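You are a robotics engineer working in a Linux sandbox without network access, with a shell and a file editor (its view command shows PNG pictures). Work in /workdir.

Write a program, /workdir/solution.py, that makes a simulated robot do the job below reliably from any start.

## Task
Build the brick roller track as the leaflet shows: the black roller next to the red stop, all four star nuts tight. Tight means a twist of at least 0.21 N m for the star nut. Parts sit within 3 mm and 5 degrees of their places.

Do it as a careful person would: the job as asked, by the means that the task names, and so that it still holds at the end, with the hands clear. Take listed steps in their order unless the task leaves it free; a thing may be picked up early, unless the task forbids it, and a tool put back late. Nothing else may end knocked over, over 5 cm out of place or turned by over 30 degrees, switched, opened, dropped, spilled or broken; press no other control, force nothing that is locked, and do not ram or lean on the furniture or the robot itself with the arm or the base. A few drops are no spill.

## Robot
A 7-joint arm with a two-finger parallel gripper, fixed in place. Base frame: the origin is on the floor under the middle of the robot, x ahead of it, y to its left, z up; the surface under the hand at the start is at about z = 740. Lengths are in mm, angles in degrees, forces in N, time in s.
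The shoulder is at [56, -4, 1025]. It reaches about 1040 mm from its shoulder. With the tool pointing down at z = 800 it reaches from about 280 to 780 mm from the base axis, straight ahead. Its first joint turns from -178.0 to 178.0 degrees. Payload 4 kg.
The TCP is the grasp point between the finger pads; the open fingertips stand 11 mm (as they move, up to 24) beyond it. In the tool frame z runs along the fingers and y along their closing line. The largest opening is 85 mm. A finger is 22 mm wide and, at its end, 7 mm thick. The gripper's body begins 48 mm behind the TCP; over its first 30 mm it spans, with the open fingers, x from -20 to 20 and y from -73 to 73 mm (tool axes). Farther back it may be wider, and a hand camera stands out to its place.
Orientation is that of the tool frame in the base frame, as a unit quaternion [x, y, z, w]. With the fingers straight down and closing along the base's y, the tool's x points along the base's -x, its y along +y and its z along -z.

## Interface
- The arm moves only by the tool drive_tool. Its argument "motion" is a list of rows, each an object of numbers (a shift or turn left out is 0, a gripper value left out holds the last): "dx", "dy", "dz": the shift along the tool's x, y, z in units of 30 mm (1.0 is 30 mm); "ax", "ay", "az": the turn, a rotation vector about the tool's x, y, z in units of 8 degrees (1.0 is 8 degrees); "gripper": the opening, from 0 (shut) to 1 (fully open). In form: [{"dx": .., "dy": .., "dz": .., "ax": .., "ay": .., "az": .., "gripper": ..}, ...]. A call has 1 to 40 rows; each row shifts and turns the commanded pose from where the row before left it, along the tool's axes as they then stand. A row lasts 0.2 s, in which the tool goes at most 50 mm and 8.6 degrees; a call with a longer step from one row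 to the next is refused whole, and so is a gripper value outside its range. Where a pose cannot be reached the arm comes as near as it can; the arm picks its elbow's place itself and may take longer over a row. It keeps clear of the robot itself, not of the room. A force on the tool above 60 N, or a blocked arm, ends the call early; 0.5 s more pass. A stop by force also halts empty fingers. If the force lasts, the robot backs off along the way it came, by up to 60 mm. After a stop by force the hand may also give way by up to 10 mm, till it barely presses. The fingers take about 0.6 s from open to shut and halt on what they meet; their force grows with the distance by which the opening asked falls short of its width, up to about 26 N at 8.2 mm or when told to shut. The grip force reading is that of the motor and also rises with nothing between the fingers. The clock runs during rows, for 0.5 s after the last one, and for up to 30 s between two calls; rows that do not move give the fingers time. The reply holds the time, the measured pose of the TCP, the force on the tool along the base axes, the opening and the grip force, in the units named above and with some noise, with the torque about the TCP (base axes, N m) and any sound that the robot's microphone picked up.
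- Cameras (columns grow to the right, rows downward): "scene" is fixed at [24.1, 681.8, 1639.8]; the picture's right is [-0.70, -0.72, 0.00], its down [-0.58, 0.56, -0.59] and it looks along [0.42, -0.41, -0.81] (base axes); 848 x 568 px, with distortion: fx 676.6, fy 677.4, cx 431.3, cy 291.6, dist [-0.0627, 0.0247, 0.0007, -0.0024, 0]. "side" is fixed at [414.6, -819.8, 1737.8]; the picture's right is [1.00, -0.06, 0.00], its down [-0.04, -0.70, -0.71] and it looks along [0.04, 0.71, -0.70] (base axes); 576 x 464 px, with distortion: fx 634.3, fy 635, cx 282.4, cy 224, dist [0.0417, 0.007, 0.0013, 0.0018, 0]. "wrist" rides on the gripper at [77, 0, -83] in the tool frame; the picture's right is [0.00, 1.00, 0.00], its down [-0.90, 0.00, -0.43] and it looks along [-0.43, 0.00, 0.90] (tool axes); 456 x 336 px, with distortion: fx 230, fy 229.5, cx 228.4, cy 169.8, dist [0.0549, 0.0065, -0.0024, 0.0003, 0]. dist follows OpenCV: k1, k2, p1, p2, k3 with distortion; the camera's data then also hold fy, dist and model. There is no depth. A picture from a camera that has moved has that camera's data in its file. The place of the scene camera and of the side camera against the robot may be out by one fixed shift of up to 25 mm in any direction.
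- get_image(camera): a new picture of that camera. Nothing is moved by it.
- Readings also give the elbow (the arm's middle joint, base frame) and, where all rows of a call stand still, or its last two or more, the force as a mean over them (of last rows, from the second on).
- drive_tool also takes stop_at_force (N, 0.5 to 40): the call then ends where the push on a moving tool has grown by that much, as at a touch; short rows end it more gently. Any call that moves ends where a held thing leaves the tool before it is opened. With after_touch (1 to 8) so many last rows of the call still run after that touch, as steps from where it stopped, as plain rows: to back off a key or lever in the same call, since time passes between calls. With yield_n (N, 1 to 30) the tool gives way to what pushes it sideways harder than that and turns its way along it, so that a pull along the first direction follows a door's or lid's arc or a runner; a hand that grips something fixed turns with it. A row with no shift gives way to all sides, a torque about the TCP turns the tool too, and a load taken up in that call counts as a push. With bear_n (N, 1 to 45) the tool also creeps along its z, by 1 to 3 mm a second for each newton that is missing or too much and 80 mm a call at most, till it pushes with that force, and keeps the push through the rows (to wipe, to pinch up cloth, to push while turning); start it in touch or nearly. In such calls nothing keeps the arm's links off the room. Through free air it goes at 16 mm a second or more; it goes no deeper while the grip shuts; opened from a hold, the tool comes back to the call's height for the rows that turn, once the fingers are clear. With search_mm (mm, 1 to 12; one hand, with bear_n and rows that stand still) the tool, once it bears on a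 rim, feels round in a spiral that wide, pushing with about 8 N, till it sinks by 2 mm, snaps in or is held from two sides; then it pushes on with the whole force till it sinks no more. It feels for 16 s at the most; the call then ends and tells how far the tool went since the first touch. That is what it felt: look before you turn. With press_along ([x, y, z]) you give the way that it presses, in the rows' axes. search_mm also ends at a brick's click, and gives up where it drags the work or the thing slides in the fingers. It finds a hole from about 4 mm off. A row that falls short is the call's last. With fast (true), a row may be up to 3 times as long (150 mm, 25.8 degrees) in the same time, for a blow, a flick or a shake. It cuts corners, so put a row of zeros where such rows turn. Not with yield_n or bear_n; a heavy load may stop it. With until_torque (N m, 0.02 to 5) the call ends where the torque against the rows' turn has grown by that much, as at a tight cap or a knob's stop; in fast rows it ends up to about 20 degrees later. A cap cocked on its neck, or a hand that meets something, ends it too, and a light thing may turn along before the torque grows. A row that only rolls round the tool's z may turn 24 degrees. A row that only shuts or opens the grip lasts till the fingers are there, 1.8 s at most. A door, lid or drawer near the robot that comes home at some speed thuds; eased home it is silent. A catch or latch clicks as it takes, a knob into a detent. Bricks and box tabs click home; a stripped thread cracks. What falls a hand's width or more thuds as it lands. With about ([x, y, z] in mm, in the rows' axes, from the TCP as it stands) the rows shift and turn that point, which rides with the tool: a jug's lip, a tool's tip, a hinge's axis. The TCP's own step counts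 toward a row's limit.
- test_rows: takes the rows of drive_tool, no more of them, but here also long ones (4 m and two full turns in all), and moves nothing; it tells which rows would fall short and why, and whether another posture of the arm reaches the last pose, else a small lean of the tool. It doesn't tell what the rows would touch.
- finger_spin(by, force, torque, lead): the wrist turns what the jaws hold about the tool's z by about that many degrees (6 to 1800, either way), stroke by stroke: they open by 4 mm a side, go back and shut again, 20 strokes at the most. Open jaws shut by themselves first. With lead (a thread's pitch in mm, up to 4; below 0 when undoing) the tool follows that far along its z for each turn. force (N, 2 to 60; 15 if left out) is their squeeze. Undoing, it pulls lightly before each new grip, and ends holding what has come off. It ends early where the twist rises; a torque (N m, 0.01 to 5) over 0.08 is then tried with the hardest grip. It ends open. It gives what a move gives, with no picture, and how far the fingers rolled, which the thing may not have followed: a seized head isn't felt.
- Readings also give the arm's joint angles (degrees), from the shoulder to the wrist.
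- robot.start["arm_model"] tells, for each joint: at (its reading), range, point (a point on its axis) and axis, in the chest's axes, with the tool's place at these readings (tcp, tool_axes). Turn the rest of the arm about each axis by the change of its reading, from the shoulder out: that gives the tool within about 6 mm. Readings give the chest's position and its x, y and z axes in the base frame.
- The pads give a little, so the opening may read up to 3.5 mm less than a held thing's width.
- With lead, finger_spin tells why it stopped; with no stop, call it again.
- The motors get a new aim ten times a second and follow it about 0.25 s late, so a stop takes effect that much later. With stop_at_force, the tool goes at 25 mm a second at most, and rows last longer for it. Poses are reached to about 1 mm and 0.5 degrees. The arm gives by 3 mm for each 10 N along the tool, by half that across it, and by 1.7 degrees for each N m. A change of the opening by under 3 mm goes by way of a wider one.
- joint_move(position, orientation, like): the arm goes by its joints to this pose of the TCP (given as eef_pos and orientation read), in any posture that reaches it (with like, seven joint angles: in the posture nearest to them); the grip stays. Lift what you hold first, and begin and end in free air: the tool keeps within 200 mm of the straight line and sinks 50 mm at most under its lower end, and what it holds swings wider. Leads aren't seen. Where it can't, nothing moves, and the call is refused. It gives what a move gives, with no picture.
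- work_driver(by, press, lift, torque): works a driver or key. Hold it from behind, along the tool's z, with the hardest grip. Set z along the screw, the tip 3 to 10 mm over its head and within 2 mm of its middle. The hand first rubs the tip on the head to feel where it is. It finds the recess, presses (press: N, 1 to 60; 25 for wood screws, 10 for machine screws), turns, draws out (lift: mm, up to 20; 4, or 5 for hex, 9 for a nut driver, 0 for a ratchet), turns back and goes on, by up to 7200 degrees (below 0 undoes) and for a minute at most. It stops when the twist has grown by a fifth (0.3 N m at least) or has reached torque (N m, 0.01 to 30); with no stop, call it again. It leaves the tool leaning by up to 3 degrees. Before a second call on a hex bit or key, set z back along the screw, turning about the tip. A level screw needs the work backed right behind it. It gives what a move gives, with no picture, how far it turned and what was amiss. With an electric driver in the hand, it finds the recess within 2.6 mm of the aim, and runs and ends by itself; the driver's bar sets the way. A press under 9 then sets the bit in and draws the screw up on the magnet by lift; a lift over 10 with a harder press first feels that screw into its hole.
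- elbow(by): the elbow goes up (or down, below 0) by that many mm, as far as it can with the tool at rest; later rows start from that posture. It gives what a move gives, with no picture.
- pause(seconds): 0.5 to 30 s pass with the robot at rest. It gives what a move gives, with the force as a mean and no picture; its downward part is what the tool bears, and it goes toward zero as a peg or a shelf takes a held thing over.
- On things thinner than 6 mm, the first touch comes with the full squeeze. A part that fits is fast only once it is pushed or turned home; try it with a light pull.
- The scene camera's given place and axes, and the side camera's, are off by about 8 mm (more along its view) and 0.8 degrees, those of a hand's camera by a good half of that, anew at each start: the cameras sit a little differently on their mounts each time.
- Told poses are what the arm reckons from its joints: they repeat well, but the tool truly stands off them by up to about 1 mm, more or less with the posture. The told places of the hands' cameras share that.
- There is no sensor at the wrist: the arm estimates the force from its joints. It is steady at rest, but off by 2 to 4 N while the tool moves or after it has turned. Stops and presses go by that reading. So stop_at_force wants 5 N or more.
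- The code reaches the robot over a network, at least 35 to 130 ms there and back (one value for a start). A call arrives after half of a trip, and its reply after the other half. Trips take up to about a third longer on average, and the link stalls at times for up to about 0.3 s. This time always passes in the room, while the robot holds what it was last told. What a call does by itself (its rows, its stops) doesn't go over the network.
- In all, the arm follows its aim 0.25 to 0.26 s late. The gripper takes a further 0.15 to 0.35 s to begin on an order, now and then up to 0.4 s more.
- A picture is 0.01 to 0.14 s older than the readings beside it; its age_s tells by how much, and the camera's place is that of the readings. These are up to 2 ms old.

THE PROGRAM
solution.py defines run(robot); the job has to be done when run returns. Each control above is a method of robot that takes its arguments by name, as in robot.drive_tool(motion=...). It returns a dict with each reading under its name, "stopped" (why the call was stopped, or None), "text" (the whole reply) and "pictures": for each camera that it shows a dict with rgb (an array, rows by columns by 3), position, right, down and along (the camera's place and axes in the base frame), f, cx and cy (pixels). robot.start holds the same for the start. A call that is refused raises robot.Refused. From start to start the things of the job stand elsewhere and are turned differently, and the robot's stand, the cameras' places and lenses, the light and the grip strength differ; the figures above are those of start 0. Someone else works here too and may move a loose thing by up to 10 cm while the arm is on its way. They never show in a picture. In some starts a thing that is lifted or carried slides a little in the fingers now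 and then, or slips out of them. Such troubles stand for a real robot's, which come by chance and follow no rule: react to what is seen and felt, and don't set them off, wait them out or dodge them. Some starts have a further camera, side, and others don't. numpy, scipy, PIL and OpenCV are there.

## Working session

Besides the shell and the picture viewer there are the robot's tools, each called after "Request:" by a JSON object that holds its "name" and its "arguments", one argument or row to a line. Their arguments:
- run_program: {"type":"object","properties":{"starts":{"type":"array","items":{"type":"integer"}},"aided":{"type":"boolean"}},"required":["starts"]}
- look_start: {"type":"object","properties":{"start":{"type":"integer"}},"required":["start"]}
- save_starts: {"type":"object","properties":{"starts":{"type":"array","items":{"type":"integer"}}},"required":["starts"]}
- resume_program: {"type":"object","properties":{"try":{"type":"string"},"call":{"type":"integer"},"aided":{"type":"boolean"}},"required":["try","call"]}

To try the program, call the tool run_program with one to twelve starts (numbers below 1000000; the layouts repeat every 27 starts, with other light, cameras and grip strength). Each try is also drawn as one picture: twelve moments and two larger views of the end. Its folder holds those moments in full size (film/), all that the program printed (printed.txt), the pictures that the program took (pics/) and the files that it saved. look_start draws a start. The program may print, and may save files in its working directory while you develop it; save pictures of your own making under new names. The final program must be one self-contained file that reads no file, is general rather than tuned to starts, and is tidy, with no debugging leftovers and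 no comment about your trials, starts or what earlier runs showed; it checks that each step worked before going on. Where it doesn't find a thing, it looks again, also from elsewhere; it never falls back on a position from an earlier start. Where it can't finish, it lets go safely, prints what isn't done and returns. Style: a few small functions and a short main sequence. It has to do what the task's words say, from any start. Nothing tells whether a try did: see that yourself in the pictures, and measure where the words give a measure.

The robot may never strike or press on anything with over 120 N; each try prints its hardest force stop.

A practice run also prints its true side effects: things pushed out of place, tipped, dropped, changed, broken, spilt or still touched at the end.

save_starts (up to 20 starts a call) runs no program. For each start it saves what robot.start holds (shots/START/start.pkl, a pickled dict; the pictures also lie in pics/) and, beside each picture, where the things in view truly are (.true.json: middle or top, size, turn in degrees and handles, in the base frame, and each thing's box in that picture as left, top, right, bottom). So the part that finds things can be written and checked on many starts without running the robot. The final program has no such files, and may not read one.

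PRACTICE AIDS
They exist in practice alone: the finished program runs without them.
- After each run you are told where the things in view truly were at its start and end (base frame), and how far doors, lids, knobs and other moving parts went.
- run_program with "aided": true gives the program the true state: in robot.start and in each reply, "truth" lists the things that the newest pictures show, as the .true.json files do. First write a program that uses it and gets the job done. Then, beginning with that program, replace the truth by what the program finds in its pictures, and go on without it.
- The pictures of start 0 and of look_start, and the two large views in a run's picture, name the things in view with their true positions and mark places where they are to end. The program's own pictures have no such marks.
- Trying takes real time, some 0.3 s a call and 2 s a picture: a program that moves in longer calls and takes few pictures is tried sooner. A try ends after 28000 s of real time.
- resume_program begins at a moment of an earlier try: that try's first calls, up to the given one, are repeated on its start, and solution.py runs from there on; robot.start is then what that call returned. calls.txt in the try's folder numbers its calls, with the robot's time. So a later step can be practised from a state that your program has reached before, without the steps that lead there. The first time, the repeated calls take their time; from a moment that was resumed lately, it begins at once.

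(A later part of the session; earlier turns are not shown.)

```bash
cd /workdir/src; wc -l *.py; cat p1_geometry.py p2_vision.py
```

```text
  291 p1_geometry.py
  321 p2_vision.py
  154 p3_arm.py
  296 p4_plan.py
  440 p5_work.py
   63 p6_nuts.py
   70 p7_main.py
 1635 total
"""Builds the brick roller track with the wrist camera alone.

Poses are 4 x 4 matrices in the base frame, in mm and degrees. A part's frame lies in its
middle, with x along its length and z up as it sits in the finished track.
"""
from collections import namedtuple
from contextlib import suppress
from dataclasses import dataclass, replace
from functools import cached_property, lru_cache
from itertools import chain, islice, product
from random import random

import cv2
import numpy as np
from numpy.linalg import inv, norm
from scipy.spatial.transform import Rotation

TABLE = 740.0
ALONG, ACROSS, UP = np.eye(3)


class Trouble(Exception):
    """A step did not work."""


# ------------------------------------------------------------------ poses and solids

def frame(at=(0, 0, 0), turn=(0, 0, 0)):
    pose = np.eye(4)
    pose[:3, :3] = Rotation.from_rotvec(turn, degrees=True).as_matrix()
    pose[:3, 3] = at
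    return pose


def twist(pose):
    """The shift and the rotation vector of a pose, as six numbers."""
    return np.r_[pose[:3, 3], Rotation.from_matrix(pose[:3, :3]).as_rotvec(degrees=True)]


def apply(pose, points):
    return np.asarray(points, float) @ pose[:3, :3].T + pose[:3, 3]


def raised(pose, height):
    return frame((0, 0, height)) @ pose


def apart(a, b):
    return norm(a[:3, 3] - b[:3, 3])


def unit(vectors):
    return vectors / (norm(vectors, axis=-1, keepdims=True) + 1e-9)


def polar(radius, angle):
    return np.stack([radius * np.cos(np.radians(angle)), radius * np.sin(np.radians(angle))], -1)


Solid = namedtuple("Solid", "pose half radius")  # a box whose edges along z may be rounded


def box(at, size, radius=0, turn=(0, 0, 0)):
    return Solid(frame(at, turn), np.array(size) / 2, radius)


def moved(pose, solids):
    return [s._replace(pose=pose @ s.pose) for s in solids]


def corners(solid):
    return apply(solid.pose, np.array(list(product((-1, 1), repeat=3))) * solid.half)


def distance(solid, points):
    """How far the points are outside the solid; below zero inside it."""
    q = np.abs((points - solid.pose[:3, 3]) @ solid.pose[:3, :3]) - solid.half
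    u, v = q[..., 0] + solid.radius, q[..., 1] + solid.radius
    flat = np.hypot(np.maximum(u, 0), np.maximum(v, 0)) + np.minimum(np.maximum(u, v), 0)
    return np.maximum(flat - solid.radius, q[..., 2])


def skin(solids, step):
    """Points spread over the surfaces of the solids."""
    cloud = []
    for s in solids:
        axes = [np.linspace(-h, h, int(2 * h / step) + 2) for h in s.half]
        p = np.stack(np.meshgrid(*axes), -1).reshape(-1, 3)
        p = p[(np.abs(p) > s.half - 1e-6).any(1)]
        core = np.clip(p[:, :2], s.radius - s.half[:2], s.half[:2] - s.radius)
        out = p[:, :2] - core
        p[:, :2] = core + unit(out) * np.minimum(norm(out, axis=1, keepdims=True), s.radius)
        cloud.append(apply(s.pose, p))
    return np.vstack(cloud)


def clearance(solids, points):
    """The least distance of the points from the solids, up to 30 mm."""
    low, high = points.min(0) - 30, points.max(0) + 30
    least = 30.0
    for s in solids:
        span = np.abs(s.pose[:3, :3]) @ s.half
        if (s.pose[:3, 3] + span > low).all() and (s.pose[:3, 3] - span < high).all():
            least = min(least, distance(s, points).min())
    return least


def in_sight(eye, points, solids):
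    """Which of the points no solid hides from the eye."""
    seen = np.ones(len(points), bool)
    points = points + 3 * unit(eye - points)
    for s in solids:
        near, far = ((p - s.pose[:3, 3]) @ s.pose[:3, :3] for p in (points, eye))
        cuts = [(side * (s.half + 1) - near) / (far - near + 1e-9) for side in (1, -1)]
        seen &= np.maximum(np.minimum(*cuts).max(1), 0) > np.minimum(np.maximum(*cuts).min(1), 1)
    return seen


# ------------------------------------------------------------------ the parts

def prism_edges(polygon, height, pose=np.eye(4), step=5):
    """Points on a prism's edges, each with the edge's direction and its two faces' normals."""
    a = np.c_[polygon, np.zeros(len(polygon))]
    along = np.roll(a, -1, 0) - a
    out = unit(np.cross(along, UP))
    edges = []
    for i in range(len(a)):
        for k in shares(norm(along[i]), step):
            edges += [(a[i] + k * along[i] + side * height / 2 * UP, unit(along[i]), out[i], side * UP)
                      for side in (1, -1)]
        edges += [(a[i] + (k - 0.5) * height * UP, UP, out[i], out[i - 1]) for k in shares(height, step)]
    edges = np.array(edges) @ pose[:3, :3].T
    edges[:, 0] += pose[:3, 3]
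    return edges


def shares(length, step):
    count = max(1, round(length / step))
    return (np.arange(count) + 0.5) / count


def ring_edges(centres, radius, light_inside=False):
    """Points on circles that lie in level faces, with direction, bright side and face normal."""
    edges = []
    for centre, angle in product(centres, range(0, 360, 15)):
        out = np.r_[polar(1, angle), 0]
        edges.append((centre + radius * out, np.cross((0, 0, 1), out),
                      -out if light_inside else out, (0, 0, np.sign(centre[2]))))
    return np.array(edges).reshape(-1, 4, 3)


def rectangle(length, width):
    return np.array([(1, -1), (1, 1), (-1, 1), (-1, -1)]) * (length / 2, width / 2)


def circle(radius):
    return polar(radius, np.arange(0, 360, 15))


def hole_pair(offset, height, radius):
    return ring_edges(list(product((offset, -offset), (0,), (height / 2, -height / 2))), radius)


@dataclass(eq=False)
class Kind:
    name: str
    count: int
    size: tuple
    colour: str
    outline: np.ndarray
    marks: np.ndarray  # edges between light and dark: holes, and the mouths of slots
    solids: list
    ups: tuple = (UP, ACROSS)  # the directions in it that can point up when it lies on the table

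    @cached_property
    def points(self):
        return skin(self.solids, 8)

    @property
    def ends(self):
        """Two points near its ends, or twice its middle if it is round."""
        return np.outer((1, -1), ALONG) * (self.size[0] / 2 - 15) * (self.size[0] > 40)


def plain_kind(name, count, size, colour, marks):
    return Kind(name, count, size, colour, prism_edges(rectangle(*size[:2]), size[2]), marks,
                [box((0, 0, 0), size)])


SLOTS = (104, 52, 0, -52, -104)
STUDS = [(135, -62), (-135, 62), (-135, -62), (135, 62)]
STUD_TOP = 99
PIN_LINE = 142
NO_MARKS = ring_edges([], 0)

BED = plain_kind("track bed", 1, (330, 150, 8), "grey", NO_MARKS)
BED.solids += [box((x, y, STUD_TOP / 2), (8, 8, STUD_TOP), 4) for x, y in STUDS]
BED.solids += [box((PIN_LINE, y, 12), (6, 6, 24), 3) for y in (26, -26)]
KEEPER = plain_kind("keeper bar", 2, (300, 16, 10), "grey", hole_pair(135, 10, 4.5))
RAIL = plain_kind("guide rail", 2, (300, 18, 14), "yellow", hole_pair(135, 14, 4.5))
STOP = plain_kind("end stop", 1, (84, 16, 70), "red", hole_pair(26, 70, 3.5))
PLATE = plain_kind("side plate", 2, (300, 16, 40), "blue", hole_pair(135, 40, 4.5))
NOTCH = [(6.5, 20), (4.5, 16), (4.5, 6), (-4.5, 6), (-4.5, 16), (-6.5, 20)]
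PLATE.outline = prism_edges([(150, -20), (150, 20), *[(s + x, z) for s in SLOTS for x, z in NOTCH],
                             (-150, 20), (-150, -20)], 16, frame(turn=(90, 0, 0)))
PLATE.outline = PLATE.outline[(np.abs(PLATE.outline[:, 0, 1]) > 7.9) | (np.abs(PLATE.outline[:, 0, 0]) > 140)]
PLATE.marks = np.vstack([PLATE.marks, [((s + 6.5 * side, y, 20), (0, 1, 0), (side, 0, 0), (-0.9 * side, 0, 0.4))
                                       for s, side, y in product(SLOTS, (1, -1), range(-5, 6, 2))]])
GLEAM = np.array([((end * x, 2.5 * side, 2), ALONG, -side * ACROSS, UP)  # of a roller's axle; no mark to measure by
                  for end, x, side in product((1, -1), range(53, 66, 3), (1, -1))], float)
ROLLER = Kind("roller", 5, (100, 32, 32), "grey", prism_edges(circle(16), 100, frame(turn=(0, 90, 0))),
              NO_MARKS, [box((0, 0, 0), (32, 32, 100), 16, (0, 90, 0)),
                         box((0, 0, 0), (8, 8, 134), 4, (0, 90, 0))])
FACES = [(0, 0, 10), (0, 0, -10)]
SPACER = Kind("spacer", 4, (18, 18, 20), "white", prism_edges(circle(9), 20),
              np.vstack([ring_edges(FACES, 4.4), ring_edges(FACES, 9, True)]),
              [box((0, 0, 0), (18, 18, 20), 9)])
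LOBES = np.arange(0, 360, 10)
NUT = Kind("star nut", 4, (32, 32, 19), "grey",
           prism_edges(polar(14.1 + 1.6 * np.cos(np.radians(6 * LOBES)), LOBES), 9, frame((0, 0, 5))),
           ring_edges([(0, 0, 9.5)], 4.7), [box((0, 0, 5), (32, 32, 9), 16), box((0, 0, 0), (16, 16, 19), 8)])
PLATE.ups, ROLLER.ups, NUT.ups = (UP, ACROSS, -UP), (UP,), (UP, np.array([0, 0.87, 0.49]), -UP, ACROSS)
KINDS = (PLATE, RAIL, STOP, KEEPER, ROLLER, SPACER, NUT)

SEATS = {PLATE: [frame((0, y, 24)) for y in (-62, 62)],  # in the bed's frame, in the order of work
         STOP: [frame((PIN_LINE, 0, 39), (0, 0, 90))],
         ROLLER: [frame((x, 0, 34), (0, 0, 90)) for x in SLOTS],
         KEEPER: [frame((0, y, 49)) for y in (-62, 62)],
         SPACER: [frame((*stud, 64)) for stud in STUDS],
         RAIL: [frame((0, y, 81)) for y in (-62, 62)],
         NUT: [frame((*stud, 104.5)) for stud in STUDS]}  # on the start of the thread


def lowest(kind, pose):
    return apply(pose, kind.points)[:, 2].min()


def lying(kind, up, at=(0, 0), yaw=0):
    """The pose of a part that rests on the table with this of its directions pointing up."""
    pitch, roll = np.degrees([-np.arcsin(up[0]), np.arctan2(up[1], up[2])])
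    return (frame((*at, TABLE - (kind.points @ up).min()), (0, 0, yaw))
            @ frame(turn=(0, pitch, 0)) @ frame(turn=(roll, 0, 0)))


@dataclass(eq=False)
class Thing:
    kind: Kind
    pose: np.ndarray
    black: bool = False
    astray: bool = False  # found again after it was lost

    @property
    def solids(self):
        return moved(self.pose, self.kind.solids)


def solids_of(things):
    return [solid for thing in things for solid in thing.solids]


def shift(things, motion):
    for thing in things:
        thing.pose = motion @ thing.pose


# ------------------------------------------------------------------ the hand's shape

OPEN = 85
BODY = [box((0, 0, -101), (80, 80, 78), 40), box((0, 0, -250), (94, 94, 220), 47),
        box((65, 0, -165), (42, 92, 42)), box((85, 0, -96), (40, 30, 40)), box((-47, 0, -102), (26, 36, 36))]


def fingertip(opening):
    """How far the fingertips stand beyond the TCP."""
    return np.sqrt(57 ** 2 - (opening / 2 - 6) ** 2) - 33


def fingers(opening):
    tip, gap = fingertip(opening), opening / 2
    links = 62 + opening / 7
    spans = [(11, gap, gap + 8, tip - 15, tip), (11, gap, gap + 14, tip - 38, tip - 15),
             (14, gap, gap + 32, tip - 58, tip - 38), (20, gap, (gap + 36 + links) / 2, -50, tip - 58),
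             (20, 0, links, -95, -50)]
    return [box((0, side * (y0 + y1) / 2, (z0 + z1) / 2), (2 * x, y1 - y0, z1 - z0))
            for (x, y0, y1, z0, z1), side in product(spans, (1, -1))]


@lru_cache(None)
def hand_points(opening):
    return np.vstack([skin(fingers(opening), 5), skin(BODY, 12)])


# ------------------------------------------------------------------ pictures

def log_colour(rgb):
    """The logarithms of red to green and of blue to green."""
    log = np.log(rgb + 6)
    return log[..., ::2] - log[..., 1:2]


def ramp(values, low, high):
    return np.clip((values - low) / (high - low), 0, 1).astype(np.float32)


def tool_pose(reading):
    return frame(reading["eef_pos"], Rotation.from_quat(reading["orientation"]).as_rotvec(degrees=True))


class Camera:
    """What is known of the wrist camera: its seat on the hand and the wood's colour in it."""

    def __init__(self, start):
        picture = start["pictures"]["wrist"]
        axes = Rotation.from_matrix(np.transpose([picture[k] for k in ("right", "down", "along")]))
        self.mount = inv(tool_pose(start)) @ frame(picture["position"], axes.as_rotvec(degrees=True))
        self.wood = None

    def learn_wood(self, views):
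        """Takes the wood's colour from the warmer half of what lies on the table's level ahead."""
        ahead = np.dstack([*np.meshgrid(np.linspace(480, 780, 40), np.linspace(-250, 650, 90)), np.full((90, 40), TABLE)])
        colours = np.vstack([sample(log_colour(v.rgb), v.pixels(ahead))[sample(v.clear, v.pixels(ahead)) > 0.9]
                             for v in views])
        warmth = colours[:, 0] - colours[:, 1]
        self.wood = np.median(colours[warmth > np.percentile(warmth, 40)], 0)


class View:
    """A wrist picture with the hand's pose; a close one is of a part in the hand."""

    def __init__(self, camera, picture, hand, opening, close=False):
        self.camera, self.picture, self.hand, self.close = camera, picture, hand, close
        self.rgb, self.maps = np.float32(picture["rgb"]), {}
        self.clear = np.pad(np.ones(np.subtract(self.rgb.shape[:2], 6), np.float32), 3)  # where no finger is
        for solid in moved(hand, fingers(opening)):
            outline = self.pixels(corners(solid._replace(half=solid.half + 2)))
            cv2.fillConvexPoly(self.clear, cv2.convexHull(outline.round().astype(np.int32)), 0)

    @property
    def pose(self):
        return self.hand @ self.camera.mount

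    def pixels(self, points):
        q, lens = apply(inv(self.pose), points), self.picture
        x, y = (np.clip(q[..., i] / np.maximum(q[..., 2], 1), -3, 3) for i in (0, 1))
        k1, k2, p1, p2, _ = lens["dist"]
        r2 = x * x + y * y
        scale = 1 + k1 * r2 + k2 * r2 * r2
        return np.stack([lens["f"] * (x * scale + 2 * p1 * x * y + p2 * (r2 + 2 * x * x)) + lens["cx"],
                         lens["fy"] * (y * scale + 2 * p2 * x * y + p1 * (r2 + 2 * y * y)) + lens["cy"]], -1)

    def colour(self, name):
        """How much each pixel is of that colour, from 0 to 1; "light" is plain brightness."""
        if not self.maps:
            tint = log_colour(self.rgb) - self.camera.wood
            wooden = tint[norm(tint, axis=-1) < 0.1]
            red, blue = np.moveaxis(tint - (np.median(wooden, 0) if len(wooden) > 5000 else 0), -1, 0)
            cool = 3 * blue - 1.9 * red
            green = self.rgb[..., 1].astype(np.uint8)
            light = np.float32((green + 6.0) / (cv2.medianBlur(green, 71) + 6.0))
            grey = np.minimum(ramp(cool, 0.1, 0.85), ramp(cool, 1.8, 1.25))
            greyish, wood = ramp(grey, 0, 0.4), ramp(np.hypot(red, blue), 0.16, 0.06)
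            self.maps = dict(blue=ramp(cool, 1.0, 2.0), yellow=ramp(cool, -0.4, -1.4), red=ramp(red, 0.12, 0.42),
                             grey=grey, white=ramp(light, 0.9, 1.6) * greyish, wood=wood, light=light, log=np.log(self.rgb[..., 1] + 6),
                             black=ramp(green / np.average(green, weights=wood + 1e-4), 0.8, 0.45) * greyish)
        return self.maps[name]


def sample(image, pixels):
    pixels = pixels.astype(np.float32)
    return cv2.remap(image, pixels[..., 0], pixels[..., 1], cv2.INTER_LINEAR)


# ------------------------------------------------------------------ fitting a part to pictures

def edges_in_sight(view, thing, others, marks=None):
    """Of the outline and of the marks: the points, their directions and the way their map falls, and that map."""
    eye = apply(inv(thing.pose), view.pose[:3, 3])
    others = moved(inv(thing.pose), others)
    points, along, first, second = thing.kind.outline.transpose(1, 0, 2)
    rim = ((eye - points) * first).sum(1) * ((eye - points) * second).sum(1) < 0
    yield np.stack([points, along, first + second])[:, rim & in_sight(eye, points, others)], thing.kind.colour
    points, along, bright, face = (thing.kind.marks if marks is None else marks).transpose(1, 0, 2)
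    facing = (unit(eye - points) * face).sum(1) > 0.35
    yield np.stack([points, along, -bright])[:, facing & in_sight(eye, points, others)], "light"


def find_edges(view, thing, edges, colour, reach):
    """Rows of: model point, pixels per mm across the edge, offset of the edge seen, placed by colour."""
    pose = thing.pose
    points = apply(pose, edges[0])
    pixels = view.pixels(points)
    slope = np.stack([view.pixels(points + step) - pixels for step in np.eye(3) / 10], -1) * 10
    tangent, outward = (np.einsum("nij,nj->ni", slope, v @ pose[:3, :3].T) for v in edges[1:])
    across = unit(tangent[:, ::-1] * (1, -1))
    across *= np.sign((across * outward).sum(1, keepdims=True))
    steps = np.arange(-reach - 1.5, reach + 1.6, 0.5)
    line = pixels[:, None] + steps[:, None] * across[:, None]
    steps = steps[2:-2]

    def falls(image):
        profile = sum(sample(image, line + k * unit(tangent)[:, None]) for k in (-1, 0, 1)) / 3
        return profile[:, :-4] - profile[:, 4:]

    def centre(weight):
        return (weight * steps).sum(1) / (weight.sum(1) + 1e-9)

    fall = np.maximum(falls(view.colour(colour)), 0)
    if thing.astray and colour == "grey":  # it may lie on other grey parts
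        fall += np.minimum(np.abs(falls(view.colour("log"))), 0.4)
    peak = steps[np.argmax(fall * np.exp(-0.5 * (steps / reach) ** 2), 1)]
    weight = fall ** 2 * (np.abs(steps - peak[:, None]) < 1.6)
    offset = centre(weight)
    for _ in range(3 * view.close):  # where nothing crowds an edge, the plain picture places it best
        offset = centre((falls(view.rgb) ** 2).sum(-1) * np.exp(-0.5 * ((steps - offset[:, None]) / 1.5) ** 2))
    offset[(weight.max(1) < 0.15 ** 2) | (np.abs(peak) > reach)] = np.nan
    seen = sample(view.clear, line)[:, len(steps) // 2 - 1:len(steps) // 2 + 6].min(1) > 0.9
    by_colour = np.full(len(points), colour != "light" and not view.close)
    return np.c_[points, np.einsum("ni,nij->nj", across, slope), offset, by_colour][seen]


def motion_slopes(edges, pivot):
    """How the edges' pixels move with small shifts and turns about the pivot's axes."""
    slope, arm = edges[:, 3:6] @ pivot[:3, :3], apply(inv(pivot), edges[:, :3])
    return np.c_[slope, np.radians(np.cross(arm, slope))]


def edges_found(view, thing, groups, reach):
    return np.vstack([np.zeros((0, 8))] + [find_edges(view, thing, edges, colour, reach)
                                           for edges, colour in groups if edges.size])


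def robust_step(slopes, offsets, reach, done=0):
    """Least squares that outliers do not sway; each unknown is held to about 1 from where it began."""
    step = np.zeros(slopes.shape[1])
    for tolerance in np.geomspace(reach, reach / 4, 8):
        weighted = slopes.T / (1 + ((offsets - slopes @ step) / tolerance) ** 2) ** 2
        step = np.linalg.solve(weighted @ slopes + np.eye(len(step)), weighted @ offsets - done)
    return step


def nudge(thing, pivot, change):
    thing.pose = pivot @ frame(change[:3], change[3:6]) @ inv(pivot) @ thing.pose


LEVEL = (20, 20, 0, 0, 0, 10)
RESTING = (20, 20, 1, 0, 0, 10)
FREE = (20, 20, 20, 20, 20, 20)
BLUR = 0.5  # pixels by which a colour's outline may seem wider or narrower
CAMERA_SLACK = (5, 5, 5, 1, 1, 1)
ARM_SLACK = (0.6, 0.6, 0.6, 0.07, 0.07, 0.07)


def fit(views, thing, slack=LEVEL, reaches=(6, 4, 3, 2, 2), others=(), pivot=None):
    """Moves the thing, as far as its slack about the pivot lets it, onto its edges in the views.

    Returns the share of edges that agree.
    """
    groups = [list(edges_in_sight(view, thing, others)) for view in views]
    pivot = frame(thing.pose[:3, 3]) if pivot is None else pivot
    slack, done = np.r_[slack, BLUR], np.zeros(7)
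    for reach in reaches:
        edges = np.vstack([edges_found(view, thing, group, reach) for view, group in zip(views, groups)])
        found = edges[~np.isnan(edges[:, 6])]
        if len(found) < 10:
            return 0.0
        slopes = np.c_[motion_slopes(found, pivot), found[:, 7]] * slack
        step = robust_step(slopes, found[:, 6], reach, done)
        done[:6] += step[:6]
        nudge(thing, pivot, step * slack)
        pivot = pivot @ frame((step * slack)[:3])
    return float((np.abs(found[:, 6] - slopes @ step) < 1).sum() / len(edges))


def calibrate(views, things):
    """Corrects the camera's seat and the things' places together, allowing for the arm's error in each view."""
    pairs = [(view, thing, list(edges_in_sight(view, thing, solids_of(t for t in things if t is not thing))))
             for view, thing in product(views, things)]
    slack = np.r_[LEVEL, BLUR]
    for reach in (6, 4, 3, 2, 2):
        rows = []
        for view, thing, groups in pairs:
            found = edges_found(view, thing, groups, reach)
            own = np.c_[motion_slopes(found, frame(thing.pose[:3, 3])), found[:, 7]] * slack
            rows.append(np.c_[found[:, 6], -motion_slopes(found, view.pose) * CAMERA_SLACK,
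                              np.kron([t is thing for t in things], own),
                              np.kron([v is view for v in views], motion_slopes(found, view.hand) * ARM_SLACK)])
        rows = np.vstack(rows)
        rows = rows[~np.isnan(rows[:, 0])]
        step = robust_step(rows[:, 1:], rows[:, 0], reach)
        views[0].camera.mount = views[0].camera.mount @ frame(*np.split(step[:6] * CAMERA_SLACK, 2))
        for thing, change in zip(things, step[6:6 + 7 * len(things)].reshape(-1, 7)):
            nudge(thing, frame(thing.pose[:3, 3]), change * slack)


def fit_nut(views, nut, slack=LEVEL):
    """Fits a star nut whose turn is not known."""
    tries = [Thing(NUT, nut.pose @ frame(turn=(0, 0, yaw))) for yaw in (0, 15, 30, 45)]
    scores = [fit(views, thing, slack, (5, 4, 3, 2, 2)) for thing in tries]
    nut.pose = tries[np.argmax(scores)].pose
    return max(scores)


def marks_agree(views, thing, others):
    """The share of the thing's marks that the views show, or a half where they would not show any."""
    marks = GLEAM if thing.kind is ROLLER else thing.kind.marks
    offsets = np.concatenate([edges_found(view, thing, list(edges_in_sight(view, thing, others, marks))[1:], 2)[:, 6]
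                              for view in views])
    return (np.sum(np.abs(offsets) < 1.2) + 4) / (len(offsets) + 8)


def fit_lie(views, thing, others):
    """Fits a part that may lie on any side or lean on something; a long one may also lie farther along."""
    def best_of(guesses):
        tries = []
        for guess in guesses:
            tried = replace(thing, pose=guess)
            for slack, handicap in ((RESTING, 0), (FREE, 0.07)):
                agreement = fit(views, tried, slack, (10, 6, 4, 3, 2), others)
                if kind is ROLLER:
                    tried.pose = tried.pose @ frame(turn=(-np.degrees(np.arctan2(*tried.pose[2, 1:3])), 0, 0))
                tries.append((0.7 * agreement + 0.3 * marks_agree(views, tried, others) - handicap, tried.pose))
        return max(tries, key=lambda entry: entry[0])

    kind, at = thing.kind, thing.pose[:2, 3]
    lift = lowest(kind, thing.pose) - TABLE
    yaws = np.degrees(np.arctan2(*thing.pose[1::-1, 0])) + np.arange(0, 360, 180 if kind.size[0] > 40 else 40)
    pitches = (0, 20) if kind is ROLLER else (0,)
    agreement, thing.pose = best_of([thing.pose] + [raised(lying(kind, up, at, yaw), lift) @ frame(turn=(0, pitch, 0))
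                                                    for up, yaw, pitch in product(kind.ups, yaws, pitches)])
    if kind.size[0] > 200 and agreement > 0.3:
        rolled = [thing.pose @ frame(turn=(roll, 0, 0)) for roll in range(0, 360, 90)]
        agreement, thing.pose = best_of(raised(pose, lowest(kind, thing.pose) - lowest(kind, pose)) for pose in rolled)
        agreement, thing.pose = best_of(thing.pose @ frame(ALONG * along) for along in range(-52, 53, 13))
    return agreement


# ------------------------------------------------------------------ searching the table

CELL = 2.0
LEAFLET_WIDTH = 420
GRID = np.stack(np.meshgrid(np.arange(150, 1150, CELL), np.arange(-700, 1100, CELL), indexing="ij"), -1)


def mosaic(views, colour, height):
    """A top-down map of a colour at this height above the table."""
    points = np.dstack([GRID, np.full(GRID.shape[:2], TABLE + height)])
    total, weights = 0, 1e-6
    for view in views:
        pixels = view.pixels(points)
        weight = sample(view.clear, pixels) * unit(view.pose[:3, 3] - points)[..., 2] ** 8
        total, weights = total + weight * sample(view.colour(colour), pixels), weights + weight
    return (total / weights).astype(np.float32)


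def template(length, width, yaw):
    """Plus over a part's footprint and minus over a band around it."""
    reach = int(np.hypot(length, width) / 2 / CELL) + 8
    cells = np.arange(-reach, reach + 1) * CELL
    points = np.stack(np.meshgrid(cells, cells, [0], indexing="ij"), -1)[:, :, 0]
    outside = distance(box((0, 0, 0), (length, width, 999), width / 2 * (length < 40), (0, 0, yaw)), points)
    inner, band = outside < -1, (outside > 4) & (outside < 13)
    return (inner / inner.sum() - band / band.sum()).astype(np.float32)


def candidates(views, kind, allowed=True, up=UP, lift=0, colour=None):
    """Places on or over the table where the views show something like this kind in this lie, the likeliest first."""
    length, width, height = np.abs(lying(kind, up)[:3, :3]) @ kind.size
    image = mosaic(views, colour or kind.colour, lift + (height - 3 if length < 40 else height / 2 + 3 * (kind is ROLLER)))
    yaws = np.arange(0, 180, 450 / length) if length > 40 else [0]
    score, turn = np.full(image.shape, -1, np.float32), np.zeros(image.shape)
    for yaw in yaws:
        response = cv2.filter2D(image, -1, template(length, width, yaw))
        turn[response > score] = yaw
        score = np.maximum(score, response)
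    score *= allowed
    for _ in range(40):
        cell = np.unravel_index(score.argmax(), score.shape)
        if score[cell] < 0.25:
            return
        yield float(score[cell]), Thing(kind, raised(lying(kind, up, GRID[cell], turn[cell]), lift))
        around = box((*GRID[cell], TABLE), (length * 1.2 + 16, width * 1.2 + 16, 9), turn=(0, 0, turn[cell]))
        score[distance(around, np.dstack([GRID, GRID[..., 0] * 0 + TABLE])) < 0] = -1


def run_of(flags, start):
    """The first and last index of the run of true flags around the start, bridging small gaps."""
    flags = cv2.morphologyEx(flags.astype(np.uint8)[None], cv2.MORPH_CLOSE, np.ones((1, 15)))[0]
    gaps = np.r_[-1, np.flatnonzero(flags == 0), len(flags)]
    return gaps[gaps < start].max() + 1, gaps[gaps > start].min() - 1


def find_room(views, bed):
    """The table's top, and as solids the wall behind it and the leaflet that stands behind the bed."""
    wood = mosaic(views, "wood", 0)
    xs, ys = GRID[:, 0, 0], GRID[0, :, 1]
    x, y = bed.pose[:2, 3]
    row, column = np.searchsorted(xs, x), np.searchsorted(ys, y)
    beside = (np.abs(ys - y) > 300) & (np.abs(ys - y) < 520)
    front, back = xs[list(run_of(np.percentile(wood[:, beside], 65, axis=1) > 0.5, row))]
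    share = np.percentile(wood[(xs > front + 10) & (xs < back - 10)], 75, axis=0)
    right, left = ys[list(run_of((share > 0.5) | (np.abs(ys - y) < 400), column))]
    fall = -np.gradient(np.median(wood[:, np.abs(ys - y) < 120], 1))
    foot = xs[np.argmax(fall * (xs > x + 70) * (xs < x + 160))]
    paper = 0.5 - wood[(xs > foot + 3) & (xs < foot + 15)].mean(0)
    pattern = np.pad(np.ones(int(LEAFLET_WIDTH / CELL)), 6, constant_values=-3)
    match = np.where(np.abs(ys - y) < 250, np.convolve(paper, pattern, "same"), -np.inf)
    leaflet = frame((foot, ys[match.argmax()], TABLE), (0, 16, 0))
    top = box(((front + back) / 2, (right + left) / 2, TABLE - 25), (back - front, left - right, 50))
    wall = box((back + 50, y, 1300), (100, 3000, 1200))
    hung = box((back - 25, y, 1500), (50, 3000, 880))  # room for whatever stands out from the wall
    return top, [*moved(leaflet, [box((15, 0, 150), (30, LEAFLET_WIDTH + 6, 310))]), wall, hung]
```

```bash
cd /workdir/src; cat p3_arm.py p4_plan.py
```

```text
# ------------------------------------------------------------------ the arm

SHOULDER = np.array([60.0, 0, 1025])
UPPER_ARM, FOREARM, HAND_LENGTH, REACH = 421, 314, 309.5, 729


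def hand_at(at, yaw, tilt=0):
    """Fingers down; at yaw 0 the camera is on the -x side, and a positive tilt raises it."""
    return frame(at, (0, 0, yaw)) @ frame(turn=(0, 180 + tilt, 0))


def bearing(point):
    return np.degrees(np.arctan2(point[1] - SHOULDER[1], point[0] - SHOULDER[0]))


def wrist_of(hand):
    return hand[:3, 3] - HAND_LENGTH * hand[:3, 2]


def heading(hand):
    """The yaw of the closing line, counted so that turning to it never crosses the wrist's stop."""
    outward = bearing(wrist_of(hand))
    return outward + (np.degrees(np.arctan2(-hand[0, 1], hand[1, 1])) - outward) % 360 - 360


def roll_of(hand):
    """How far the wrist is rolled from where the camera faces outward."""
    return abs(heading(hand) + 180 - bearing(wrist_of(hand)))


def in_reach(hand, margin=0):
    """Whether the arm gets there with its elbow up and its wrist bent downward and in range."""
    line = wrist_of(hand) - SHOULDER
    span = norm(line)
    if not 290 + margin < span < REACH - margin or norm(line[:2]) < 150:
        return False
    line /= span
    along = (span ** 2 + UPPER_ARM ** 2 - FOREARM ** 2) / (2 * span)
    forearm = unit((span - along) * line - np.sqrt(UPPER_ARM ** 2 - along ** 2) * unit(UP - line[2] * line))
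    bend = np.degrees(np.arccos(forearm @ hand[:3, 2]))
    downward = np.cross(forearm, hand[:3, 2]) @ unit(np.cross(UP, line)) > margin / 40
    return downward and bend < 114 - margin and roll_of(hand) < 160 - 2 * margin


def path(start, goal, step=45, long_way=False):
    """Poses a row apart along the straight line; long_way turns the way the wrist's stop allows."""
    spin = heading(goal) - heading(start) if long_way else 0
    rest = twist(inv(frame(turn=(0, 0, spin)) @ start) @ goal)[3:]
    count = int(max(apart(start, goal) / step, (abs(spin) + norm(rest)) / 8)) + 1
    poses = []
    for k in np.arange(1, count + 1) / count:
        poses.append(frame(turn=(0, 0, spin * k)) @ start @ frame(turn=rest * k))
        poses[-1][:3, 3] = start[:3, 3] * (1 - k) + goal[:3, 3] * k
    return poses


def rows_for(start, moves):
    """The rows for these poses and openings of the fingers, and the pose at their end."""
    rows = []
    for move in moves:
        if np.isscalar(move):
            rows.append({"gripper": min(move / OPEN, 1.0)})
        else:
            step = twist(inv(start) @ move) / (30, 30, 30, 8, 8, 8)
            rows.append(dict(zip(("dx", "dy", "dz", "ax", "ay", "az"), step.tolist())))
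            start = move
    return rows, start


class Arm:
    """Moves by poses in the base frame. The aim is the pose last commanded; a load pushes the tool off it."""

    def __init__(self, robot):
        self.robot, self.reading = robot, robot.start
        self.camera = Camera(robot.start)
        self.aim = self.pose
        self.load = self.hold = None  # the thing in the hand, and its pose in the tool's frame

    @property
    def pose(self):
        return tool_pose(self.reading)

    @property
    def width(self):
        return self.reading["width"]

    def call(self, control, **arguments):
        try:
            return getattr(self.robot, control)(**arguments)
        except self.robot.Refused as refusal:
            raise Trouble(refusal) from None

    def can_follow(self, poses):
        rows, _ = rows_for(self.aim, poses[::-(len(poses) // 40 + 1)][::-1])
        return "would fall short" not in self.call("test_rows", motion=rows)

    def follow(self, moves, opening=None, rest=0, **options):
        """Drives through poses and openings of the fingers; false where a stop that was asked for ended it."""
        moves = moves + moves[-1:] * rest
        for first in range(0, len(moves), 40):
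            rows, aim = rows_for(self.aim, moves[first:first + 40])
            if opening is not None:
                rows[0]["gripper"] = min(opening / OPEN, 1.0)
            self.reading = self.call("drive_tool", motion=rows, **options)
            stopped, miss = self.reading["stopped"], twist(inv(aim) @ self.pose)
            if stopped or norm(miss[:3]) > 8 + norm(self.reading["wrist_force"]) or norm(miss[3:]) > 6:
                self.aim = self.pose
                if options and stopped and "left the tool" not in stopped:
                    return False
                raise Trouble(stopped or "the arm fell short of its way")
            self.aim = aim
        return True

    def go(self, goal, step=45, **options):
        return self.follow(path(self.aim, goal, step), **options)

    def rise(self, height, step=45, **options):
        return self.go(raised(self.aim, height), step, **options)

    def correct(self, goal, step=45, **options):
        """Moves by as much as the tool is measured to be off the goal."""
        self.aim = self.pose
        return self.go(goal, step, rest=2, **options)

    def grip(self, opening):
        self.follow([opening])

    def look(self):
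        picture = self.call("get_image", camera="wrist")["pictures"]["wrist"]
        return View(self.camera, picture, self.pose, min(self.width, OPEN), close=bool(self.load))

    def pose_at(self, angles):
        """The tool's pose at these joint angles."""
        start, model = self.robot.start, self.robot.start["arm_model"]
        pose = chest = frame(start["chest position"])
        for angle, at, point, axis in zip(angles, model["at"], model["point"], model["axis"]):
            pose = pose @ frame(point, np.multiply(axis, angle - at)) @ frame(np.negative(point))
        return pose @ inv(chest) @ tool_pose(start)

    def move_joints(self, angles):
        """Goes by the joints to these angles, unless the arm finds no way there."""
        pose = self.pose_at(angles)
        with suppress(self.robot.Refused):
            self.reading = self.robot.joint_move(position=pose[:3, 3].tolist(), like=angles.tolist(),
                                                 orientation=Rotation.from_matrix(pose[:3, :3]).as_quat().tolist())
            self.aim = self.pose
            if self.reading["stopped"]:
                raise Trouble(self.reading["stopped"])

    def points(self, opening=0):
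        """Points on the hand and its load, in the tool's frame."""
        points = hand_points(round(min(OPEN, max(self.width, opening))))
        return np.vstack([points, apply(self.hold, self.load.kind.points)]) if self.load else points

# ------------------------------------------------------------------ the bench and ways across it

class Bench:
    """All that is known to stand on the table."""

    def __init__(self, bed, top, room):
        self.bed, self.top, self.room = bed, top, room
        self.loose, self.seated, self.rack = [], [], []
        self.cleared = []  # the neighbours that were moved aside for the part in hand
        self.setbacks = 0  # of the step in hand

    def whim(self):
        """A chance cost, so that a choice that keeps failing is not made again and again."""
        return 10 * max(0, self.setbacks - 1) * random()

    @property
    def track(self):
        return [self.bed, *self.seated]

    def parts(self, without=None):
        return solids_of(thing for thing in self.track + self.loose if thing is not without)

    def obstacles(self, without=None):
        return [self.top, *self.room, *self.rack, *self.parts(without)]


def hand_clearance(hand, opening, solids):
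    return clearance(solids, apply(hand, hand_points(round(opening))))


def drawn_in(hand, radius=REACH, always=False):
    """The pose moved level till it is in reach and the wrist no farther out than this, or always just so far."""
    x, y, z = wrist_of(hand) - SHOULDER
    out, radius = np.array([x, y, 0]), min(radius, np.sqrt((REACH - 2) ** 2 - z ** 2))
    return frame(unit(out) * radius - out) @ hand if always or norm(out) > radius else hand


def routes(start, goal, solids, points):
    """Ways up, across and down on which these points of hand and load stay clear, over the studs if they can."""
    room = min(12, *(clearance(solids, apply(pose, points)) - 1 for pose in (start, goal)))
    for level, radius in product((860, 900, 950, 1010, 1060, 825, 790, 0), (None, 560, 440)):
        first, last = (drawn_in(raised(pose, max(0, level - apply(pose, points)[:, 2].min())))
                       for pose in (start, goal))
        stops = [first, last, goal]
        if radius:
            inner = path(drawn_in(first, radius), drawn_in(last, radius), long_way=True)
            stops[1:1] = drawn_in(first, radius), drawn_in(inner[len(inner) // 2], radius, always=True), inner[-1]
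        onward = [pose for a, b in zip(stops, stops[1:]) for pose in path(a, b, long_way=True)]
        poses = path(start, first) + onward
        if all(in_reach(pose) for pose in onward) and all(
                clearance(solids, apply(pose, points)) > room
                for a, b in zip([start, *poses], poses) for pose in path(a, b, 20)):
            yield [b for a, b in zip([start, *poses], poses) if not np.allclose(a, b)] or [goal]


def unwind(arm, solids):
    """Lifts the hand and takes the arm by its joints into the posture of rest, on a clear one of a few ways."""
    with suppress(Trouble):
        arm.go(drawn_in(raised(arm.aim, max(0, 1050 - arm.aim[2, 3]))))
    now, points = np.array(arm.reading["joint angles"]), arm.points()
    rest = np.array([np.clip(bearing(wrist_of(arm.pose)), -20, 50), 20, 0, 90, 0, 60, 0])

    def way(leading, step):
        stops = now, np.where(np.isin(range(1, 8), leading), rest, now), rest
        return [angles for a, b in zip(stops, stops[1:])
                for angles in np.linspace(a, b, int(np.ceil(np.abs(b - a).max() / step)) + 1)[1:]]

    leading = max(([], [5, 6, 7], [4, 5, 6], [1, 2, 3, 4], [2, 4], [2]), key=lambda joints: min(
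        [15] + [clearance(solids, apply(arm.pose_at(angles), points)) for angles in way(joints, 5)]))
    for angles in way(leading, 40):
        arm.move_joints(angles)


def travel(arm, bench, goal, opening=None, onward=()):
    """Takes the hand and its load to the goal by a clear way, into a posture from which it reaches the onward poses."""
    solids, points = bench.obstacles(arm.load), arm.points(opening or 0)
    for unwound in (False, True):
        if unwound:
            unwind(arm, solids)
        arm.aim = arm.pose
        for poses in islice(routes(arm.aim, goal, solids, points), 8):
            if arm.can_follow([*poses, *onward]):
                return arm.follow(poses, opening, rest=2)
    raise Trouble("no clear way for the hand")


# ------------------------------------------------------------------ choosing a grasp

# The hand's pose in the part's frame; a swing is a turn that closing gives the part, and a rough grasp may turn it any way.
Grasp = namedtuple("Grasp", "cost hand width swing rough", defaults=(0, False))
QUARTER_TURNS = Rotation.create_group("O").as_matrix()
PLAY = 12  # how much wider than a part the fingers open


def turned(rotation):
    pose = np.eye(4)
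    pose[:3, :3] = rotation
    return pose


def grip_frames(thing, up):
    """Frames in the part with z toward "up" and y along a possible closing line, with its size in them."""
    kind = thing.kind
    if kind in (SPACER, NUT) and abs(up[2]) > 0.7:
        flip = frame(turn=(0 if up[2] > 0 else 180, 0, 0))
        return [(flip @ frame(turn=(0, 0, yaw)), kind.size) for yaw in range(0, 360, 15)]
    best = max(rotation[:, 2] @ up for rotation in QUARTER_TURNS)
    frames = [(turned(r), np.abs(r.T @ kind.size)) for r in QUARTER_TURNS if r[:, 2] @ up > best - 1e-6]
    return [(pose, size) for pose, size in frames if size[1] < OPEN - PLAY]


def grasps(thing, up, tilts, swings=(0,)):
    """Grasps from the side "up", with the pads low on the part."""
    found = []
    for (pose, (length, width, height)), tilt in product(grip_frames(thing, up), tilts):
        sin, cos = np.sin(np.radians(abs(tilt))), np.cos(np.radians(tilt))
        deepest = 15 if thing.kind is NUT else min(height - 2, 24)
        for shift, depth in product((0, 8, -8, 16, -16, 24) if length > 40 else (0, 4), (deepest, deepest - 4)):
            centre = (-shift, 0, height / 2 - depth + 10 * cos + 11 * sin)
            hand = pose @ hand_at(centre, 0, tilt) @ frame((0, 0, 10 - fingertip(width)))
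            x, _, z = apply(inv(hand) @ pose, (15 - length / 2, 0, height / 2))
            blind = x - 77 > 0.12 * (z + 83)  # the camera would not see the far hole
            cost = (abs(tilt - 10) / 2 + abs(shift) * (0.7 if length > 40 else 8) - 3 * depth
                    + blind * (5 if thing.kind is PLATE else 22))
            found += [Grasp(cost + 3 * abs(swing), hand, width, swing) for swing in swings if depth > 6]
    return sorted(found, key=lambda grasp: grasp.cost)


def rough_grasps(thing):
    """Grasps round a small part from any side, however it lies."""
    size = norm(thing.kind.size[1:])
    return [Grasp(tilt, inv(thing.pose) @ hand_at(thing.pose[:3, 3] + 6 * UP, yaw, tilt) @ frame((0, 0, 8 - fingertip(size))),
                  size, rough=True) for tilt, yaw in product(range(10, 66, 10), range(0, 360, 20))]


def on_end(thing):
    return abs(thing.pose[2, 0]) > 0.7 and thing.kind.size[0] > 40


def hand_for(thing, grasp):
    """The hand's pose and opening for taking the thing where it lies."""
    swung = frame(turn=(0, 0, grasp.swing)) @ thing.pose
    swung[:3, 3] = thing.pose[:3, 3]
    return swung @ grasp.hand, grasp.width + PLAY + abs(grasp.swing) + 24 * on_end(thing)


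def hand_fits(hand, opening, solids, lift, room):
    """Whether the hand can come straight down to this pose from that height."""
    return (hand[2, 2] < -0.4 and in_reach(hand, 4) and in_reach(raised(hand, lift), 2)
            and all(hand_clearance(raised(hand, h), opening, solids) > room for h in (0, 12, lift / 2, lift)))


def headroom(kind, pose):
    """How far the hand has to rise from a part in this pose to be clear of it."""
    return max(LOOK, (kind.points @ pose[2, :3]).max() + 50)


def strain(hand):
    """The cost of a pose for the wrist."""
    return (roll_of(hand) / 45) ** 2 + 130 * max(0, hand[2, 2] + 0.7)


def plan(bench, thing, options, goals, lift):
    """The best of these grasps with which the thing can be taken and put at one of the goals, and that goal."""
    others = bench.obstacles(thing)
    options = sorted(options, key=lambda grasp: grasp.cost + strain(hand_for(thing, grasp)[0]) + bench.whim())
    for room, grasp in product((1.5, 0.2), options):
        hand, opening = hand_for(thing, grasp)
        if hand_fits(hand, opening, others + thing.solids * (not grasp.swing), headroom(thing.kind, thing.pose), room) and (
                not grasp.swing or clearance(others[1:], apply(hand @ inv(grasp.hand), thing.kind.points)) > 3):
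            for goal in sorted(goals, key=lambda goal: roll_of(goal @ grasp.hand) > 110):
                if hand_fits(goal @ grasp.hand, grasp.width + 8, others, lift, room):
                    return grasp, goal
    return None


def alike(kind, pose):
    """The poses in which a part of this kind sits just as in the given one."""
    spins = range(0, 360, 20 if kind in (SPACER, NUT) else 180)
    rolls = (0, 10, -10, 20, -20, 30, -30) if kind is ROLLER else (0,) if kind in (PLATE, NUT) else (0, 180)
    return [pose @ frame(turn=(0, 0, spin)) @ frame(turn=(roll, 0, 0)) for roll in rolls for spin in spins]


def tops(thing):
    """The directions in the thing that may point up in the track, and do not point down now if there is a choice."""
    return [UP] if thing.kind in (PLATE, NUT) else [top for top in (UP, -UP) if top @ thing.pose[2, :3] > -0.3]


def upright_grasps(thing, tilts=range(0, 66, 5), swings=(0,)):
    """The grasps with which the thing can be set down the right way up."""
    return sorted((grasp for top in tops(thing) for grasp in grasps(thing, top, tilts, swings)), key=lambda grasp: grasp.cost)


def on_the_table(bench, points, margin=25):
    return (np.abs(points - bench.top.pose[:3, 3]) < bench.top.half - margin)[:, :2].all()


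def place_cost(bench, pose, room):
    """Roomy places within easy reach are the best."""
    return abs(norm(pose[:2, 3] - SHOULDER[:2]) - 520) / 10 - room + bench.whim()


def free_places(bench, thing, ups):
    """Poses for the thing on the bare table, with one of these of its directions up; the best first."""
    others, found = bench.obstacles(thing)[1:], []
    for up, radius, angle, yaw in product(ups, range(360, 721, 40), range(-66, 76, 7), range(10, 360, 20)):
        pose = lying(thing.kind, up, SHOULDER[:2] + polar(radius, angle), angle + yaw)
        placed = apply(pose, thing.kind.points[::5])
        if on_the_table(bench, placed) and (room := clearance(others, placed)) > 12:
            found.append((place_cost(bench, pose, room), pose))
    return [pose for _, pose in sorted(found, key=lambda entry: entry[0])]


def is_handy(bench, thing, pose, options):
    """Whether one of these grasps would fit if the thing lay there."""
    solids = bench.obstacles(thing) + moved(pose, thing.kind.solids)
    return any(hand_fits(pose @ grasp.hand, grasp.width + PLAY, solids, headroom(thing.kind, pose), 1.5)
               for grasp in options)


def handy_places(bench, thing, ups, options):
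    return list(islice((pose for pose in free_places(bench, thing, ups) if is_handy(bench, thing, pose, options[:12])), 150))


def nearest_axis(direction):
    return max(np.vstack([np.eye(3), -np.eye(3)]), key=lambda axis: axis @ direction)


def moves_toward_upright(bench, thing):
    """Sets of grasps, places and the height to clear there that would make the thing easier to take, the best first.

    A plate or stop that has fallen over is stood on its end. A spacer or nut is turned toward upright
    as far as the hand can, and tips over when it is let go. Failing that, a part is laid where there is room.
    """
    kind, up, top = thing.kind, thing.pose[2, :3], tops(thing)[0]
    face, options = nearest_axis(up), grasps(thing, up, range(-15, 66, 5))
    if up @ top > (0.7 if kind in (KEEPER, RAIL) else 0.3) or on_end(thing):
        swings = range(-40, 41, 8) if kind.size[0] > 90 and up @ top > 0.9 else (0,)
        yield upright_grasps(thing, swings=swings), handy_places(bench, thing, tops(thing), upright_grasps(thing, [10])), 30
    elif kind.size[0] > 40:
        if kind in (PLATE, STOP):
            stands = handy_places(bench, thing, [ALONG, -ALONG], upright_grasps(thing, [45]))
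            yield grasps(thing, up, range(35, 56, 5)), stands, kind.size[0] / 2 + 50
        yield options, handy_places(bench, thing, [face], grasps(thing, face, [45])), 30
    else:
        side, lean = nearest_axis(up * (1, 1, 0)), np.degrees(np.arccos(max(up @ top, -1)))
        for turn, drop in ((100, 0), (85, 0), (70, 0), (70, 10), (55, 15)):
            if turn < lean + 10:
                places = free_places(bench, thing, [polar(1, lean - turn) @ (top, side)])[:90]
                yield options, [raised(place, drop) for place in places], 30
    if kind.size[0] < 40:
        yield rough_grasps(thing), [raised(place, 4) for place in free_places(bench, thing, [up])[:90]], 30


def way_to_tip(bench, thing):
    """For a bar that lies on its narrow side on the table: a grasp, and a pose for it aside and higher up."""
    if thing.kind in (KEEPER, RAIL) and abs(thing.pose[2, 1]) > 0.9 and thing.pose[2, 3] < TABLE + 16:
        ends = [raised(thing.pose @ frame(24 * side * UP), 17) for side in (1, -1)]
        return plan(bench, thing, grasps(thing, thing.pose[2, :3], range(0, 46, 5)), ends, 30)
    return None


def better_place(bench, thing):
    """A grasp and a place on the table from where the thing is easier to take, or None."""
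    return next(filter(None, (plan(bench, thing, *move) for move in moves_toward_upright(bench, thing))), None)


def can_roll(thing):
    return thing.kind is ROLLER or thing.kind is SPACER and abs(thing.pose[2, 2]) < 0.7


def ways_out(bench, thing):
    """The level shifts by which the thing can be drawn without meeting anything, the best first."""
    others, points, found = bench.obstacles(thing)[1:], apply(thing.pose, thing.kind.points), []
    least = min(clearance(others, points), 3) - 1
    for length, angle in product((15,) if can_roll(thing) else (25, 50, 80), range(0, 360, 20)):
        way = np.r_[polar(length, angle), 0]
        rooms = [clearance(others, points + share * way) for share in np.linspace(0.2, 1, 5)]
        if min(rooms) > least and on_the_table(bench, points + way):
            found.append((place_cost(bench, frame(way) @ thing.pose, rooms[-1]), way))
    return [way for _, way in sorted(found, key=lambda entry: entry[0]) if not on_end(thing)]


def way_to_drag(bench, thing, ways):
    """A pose of the shut hand on top of the thing, and its way for the first of these shifts that it can make."""
    others, half = bench.obstacles(thing), thing.kind.size[0] / 2
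    for way in ways:
        way = way * (2 if can_roll(thing) else 1)
        for tilt, along, yaw in product(range(0, 61, 15), (0, 0.4 * half, -0.4 * half), range(0, 360, 30)):
            spot = apply(thing.pose, ALONG * along)
            top = next(h for h in range(60, -1, -1) if clearance(thing.solids, (spot + h * UP)[None]) < 1)
            hand = hand_at(spot + (top + 11 * np.sin(np.radians(tilt))) * UP, yaw, tilt) @ frame((0, 0, -fingertip(0)))
            if roll_of(hand) < 110 and all(hand_fits(frame(share * way) @ hand, 0, others, 40, 2) for share in (0, 0.5, 1)):
                return hand, way
    return None
```

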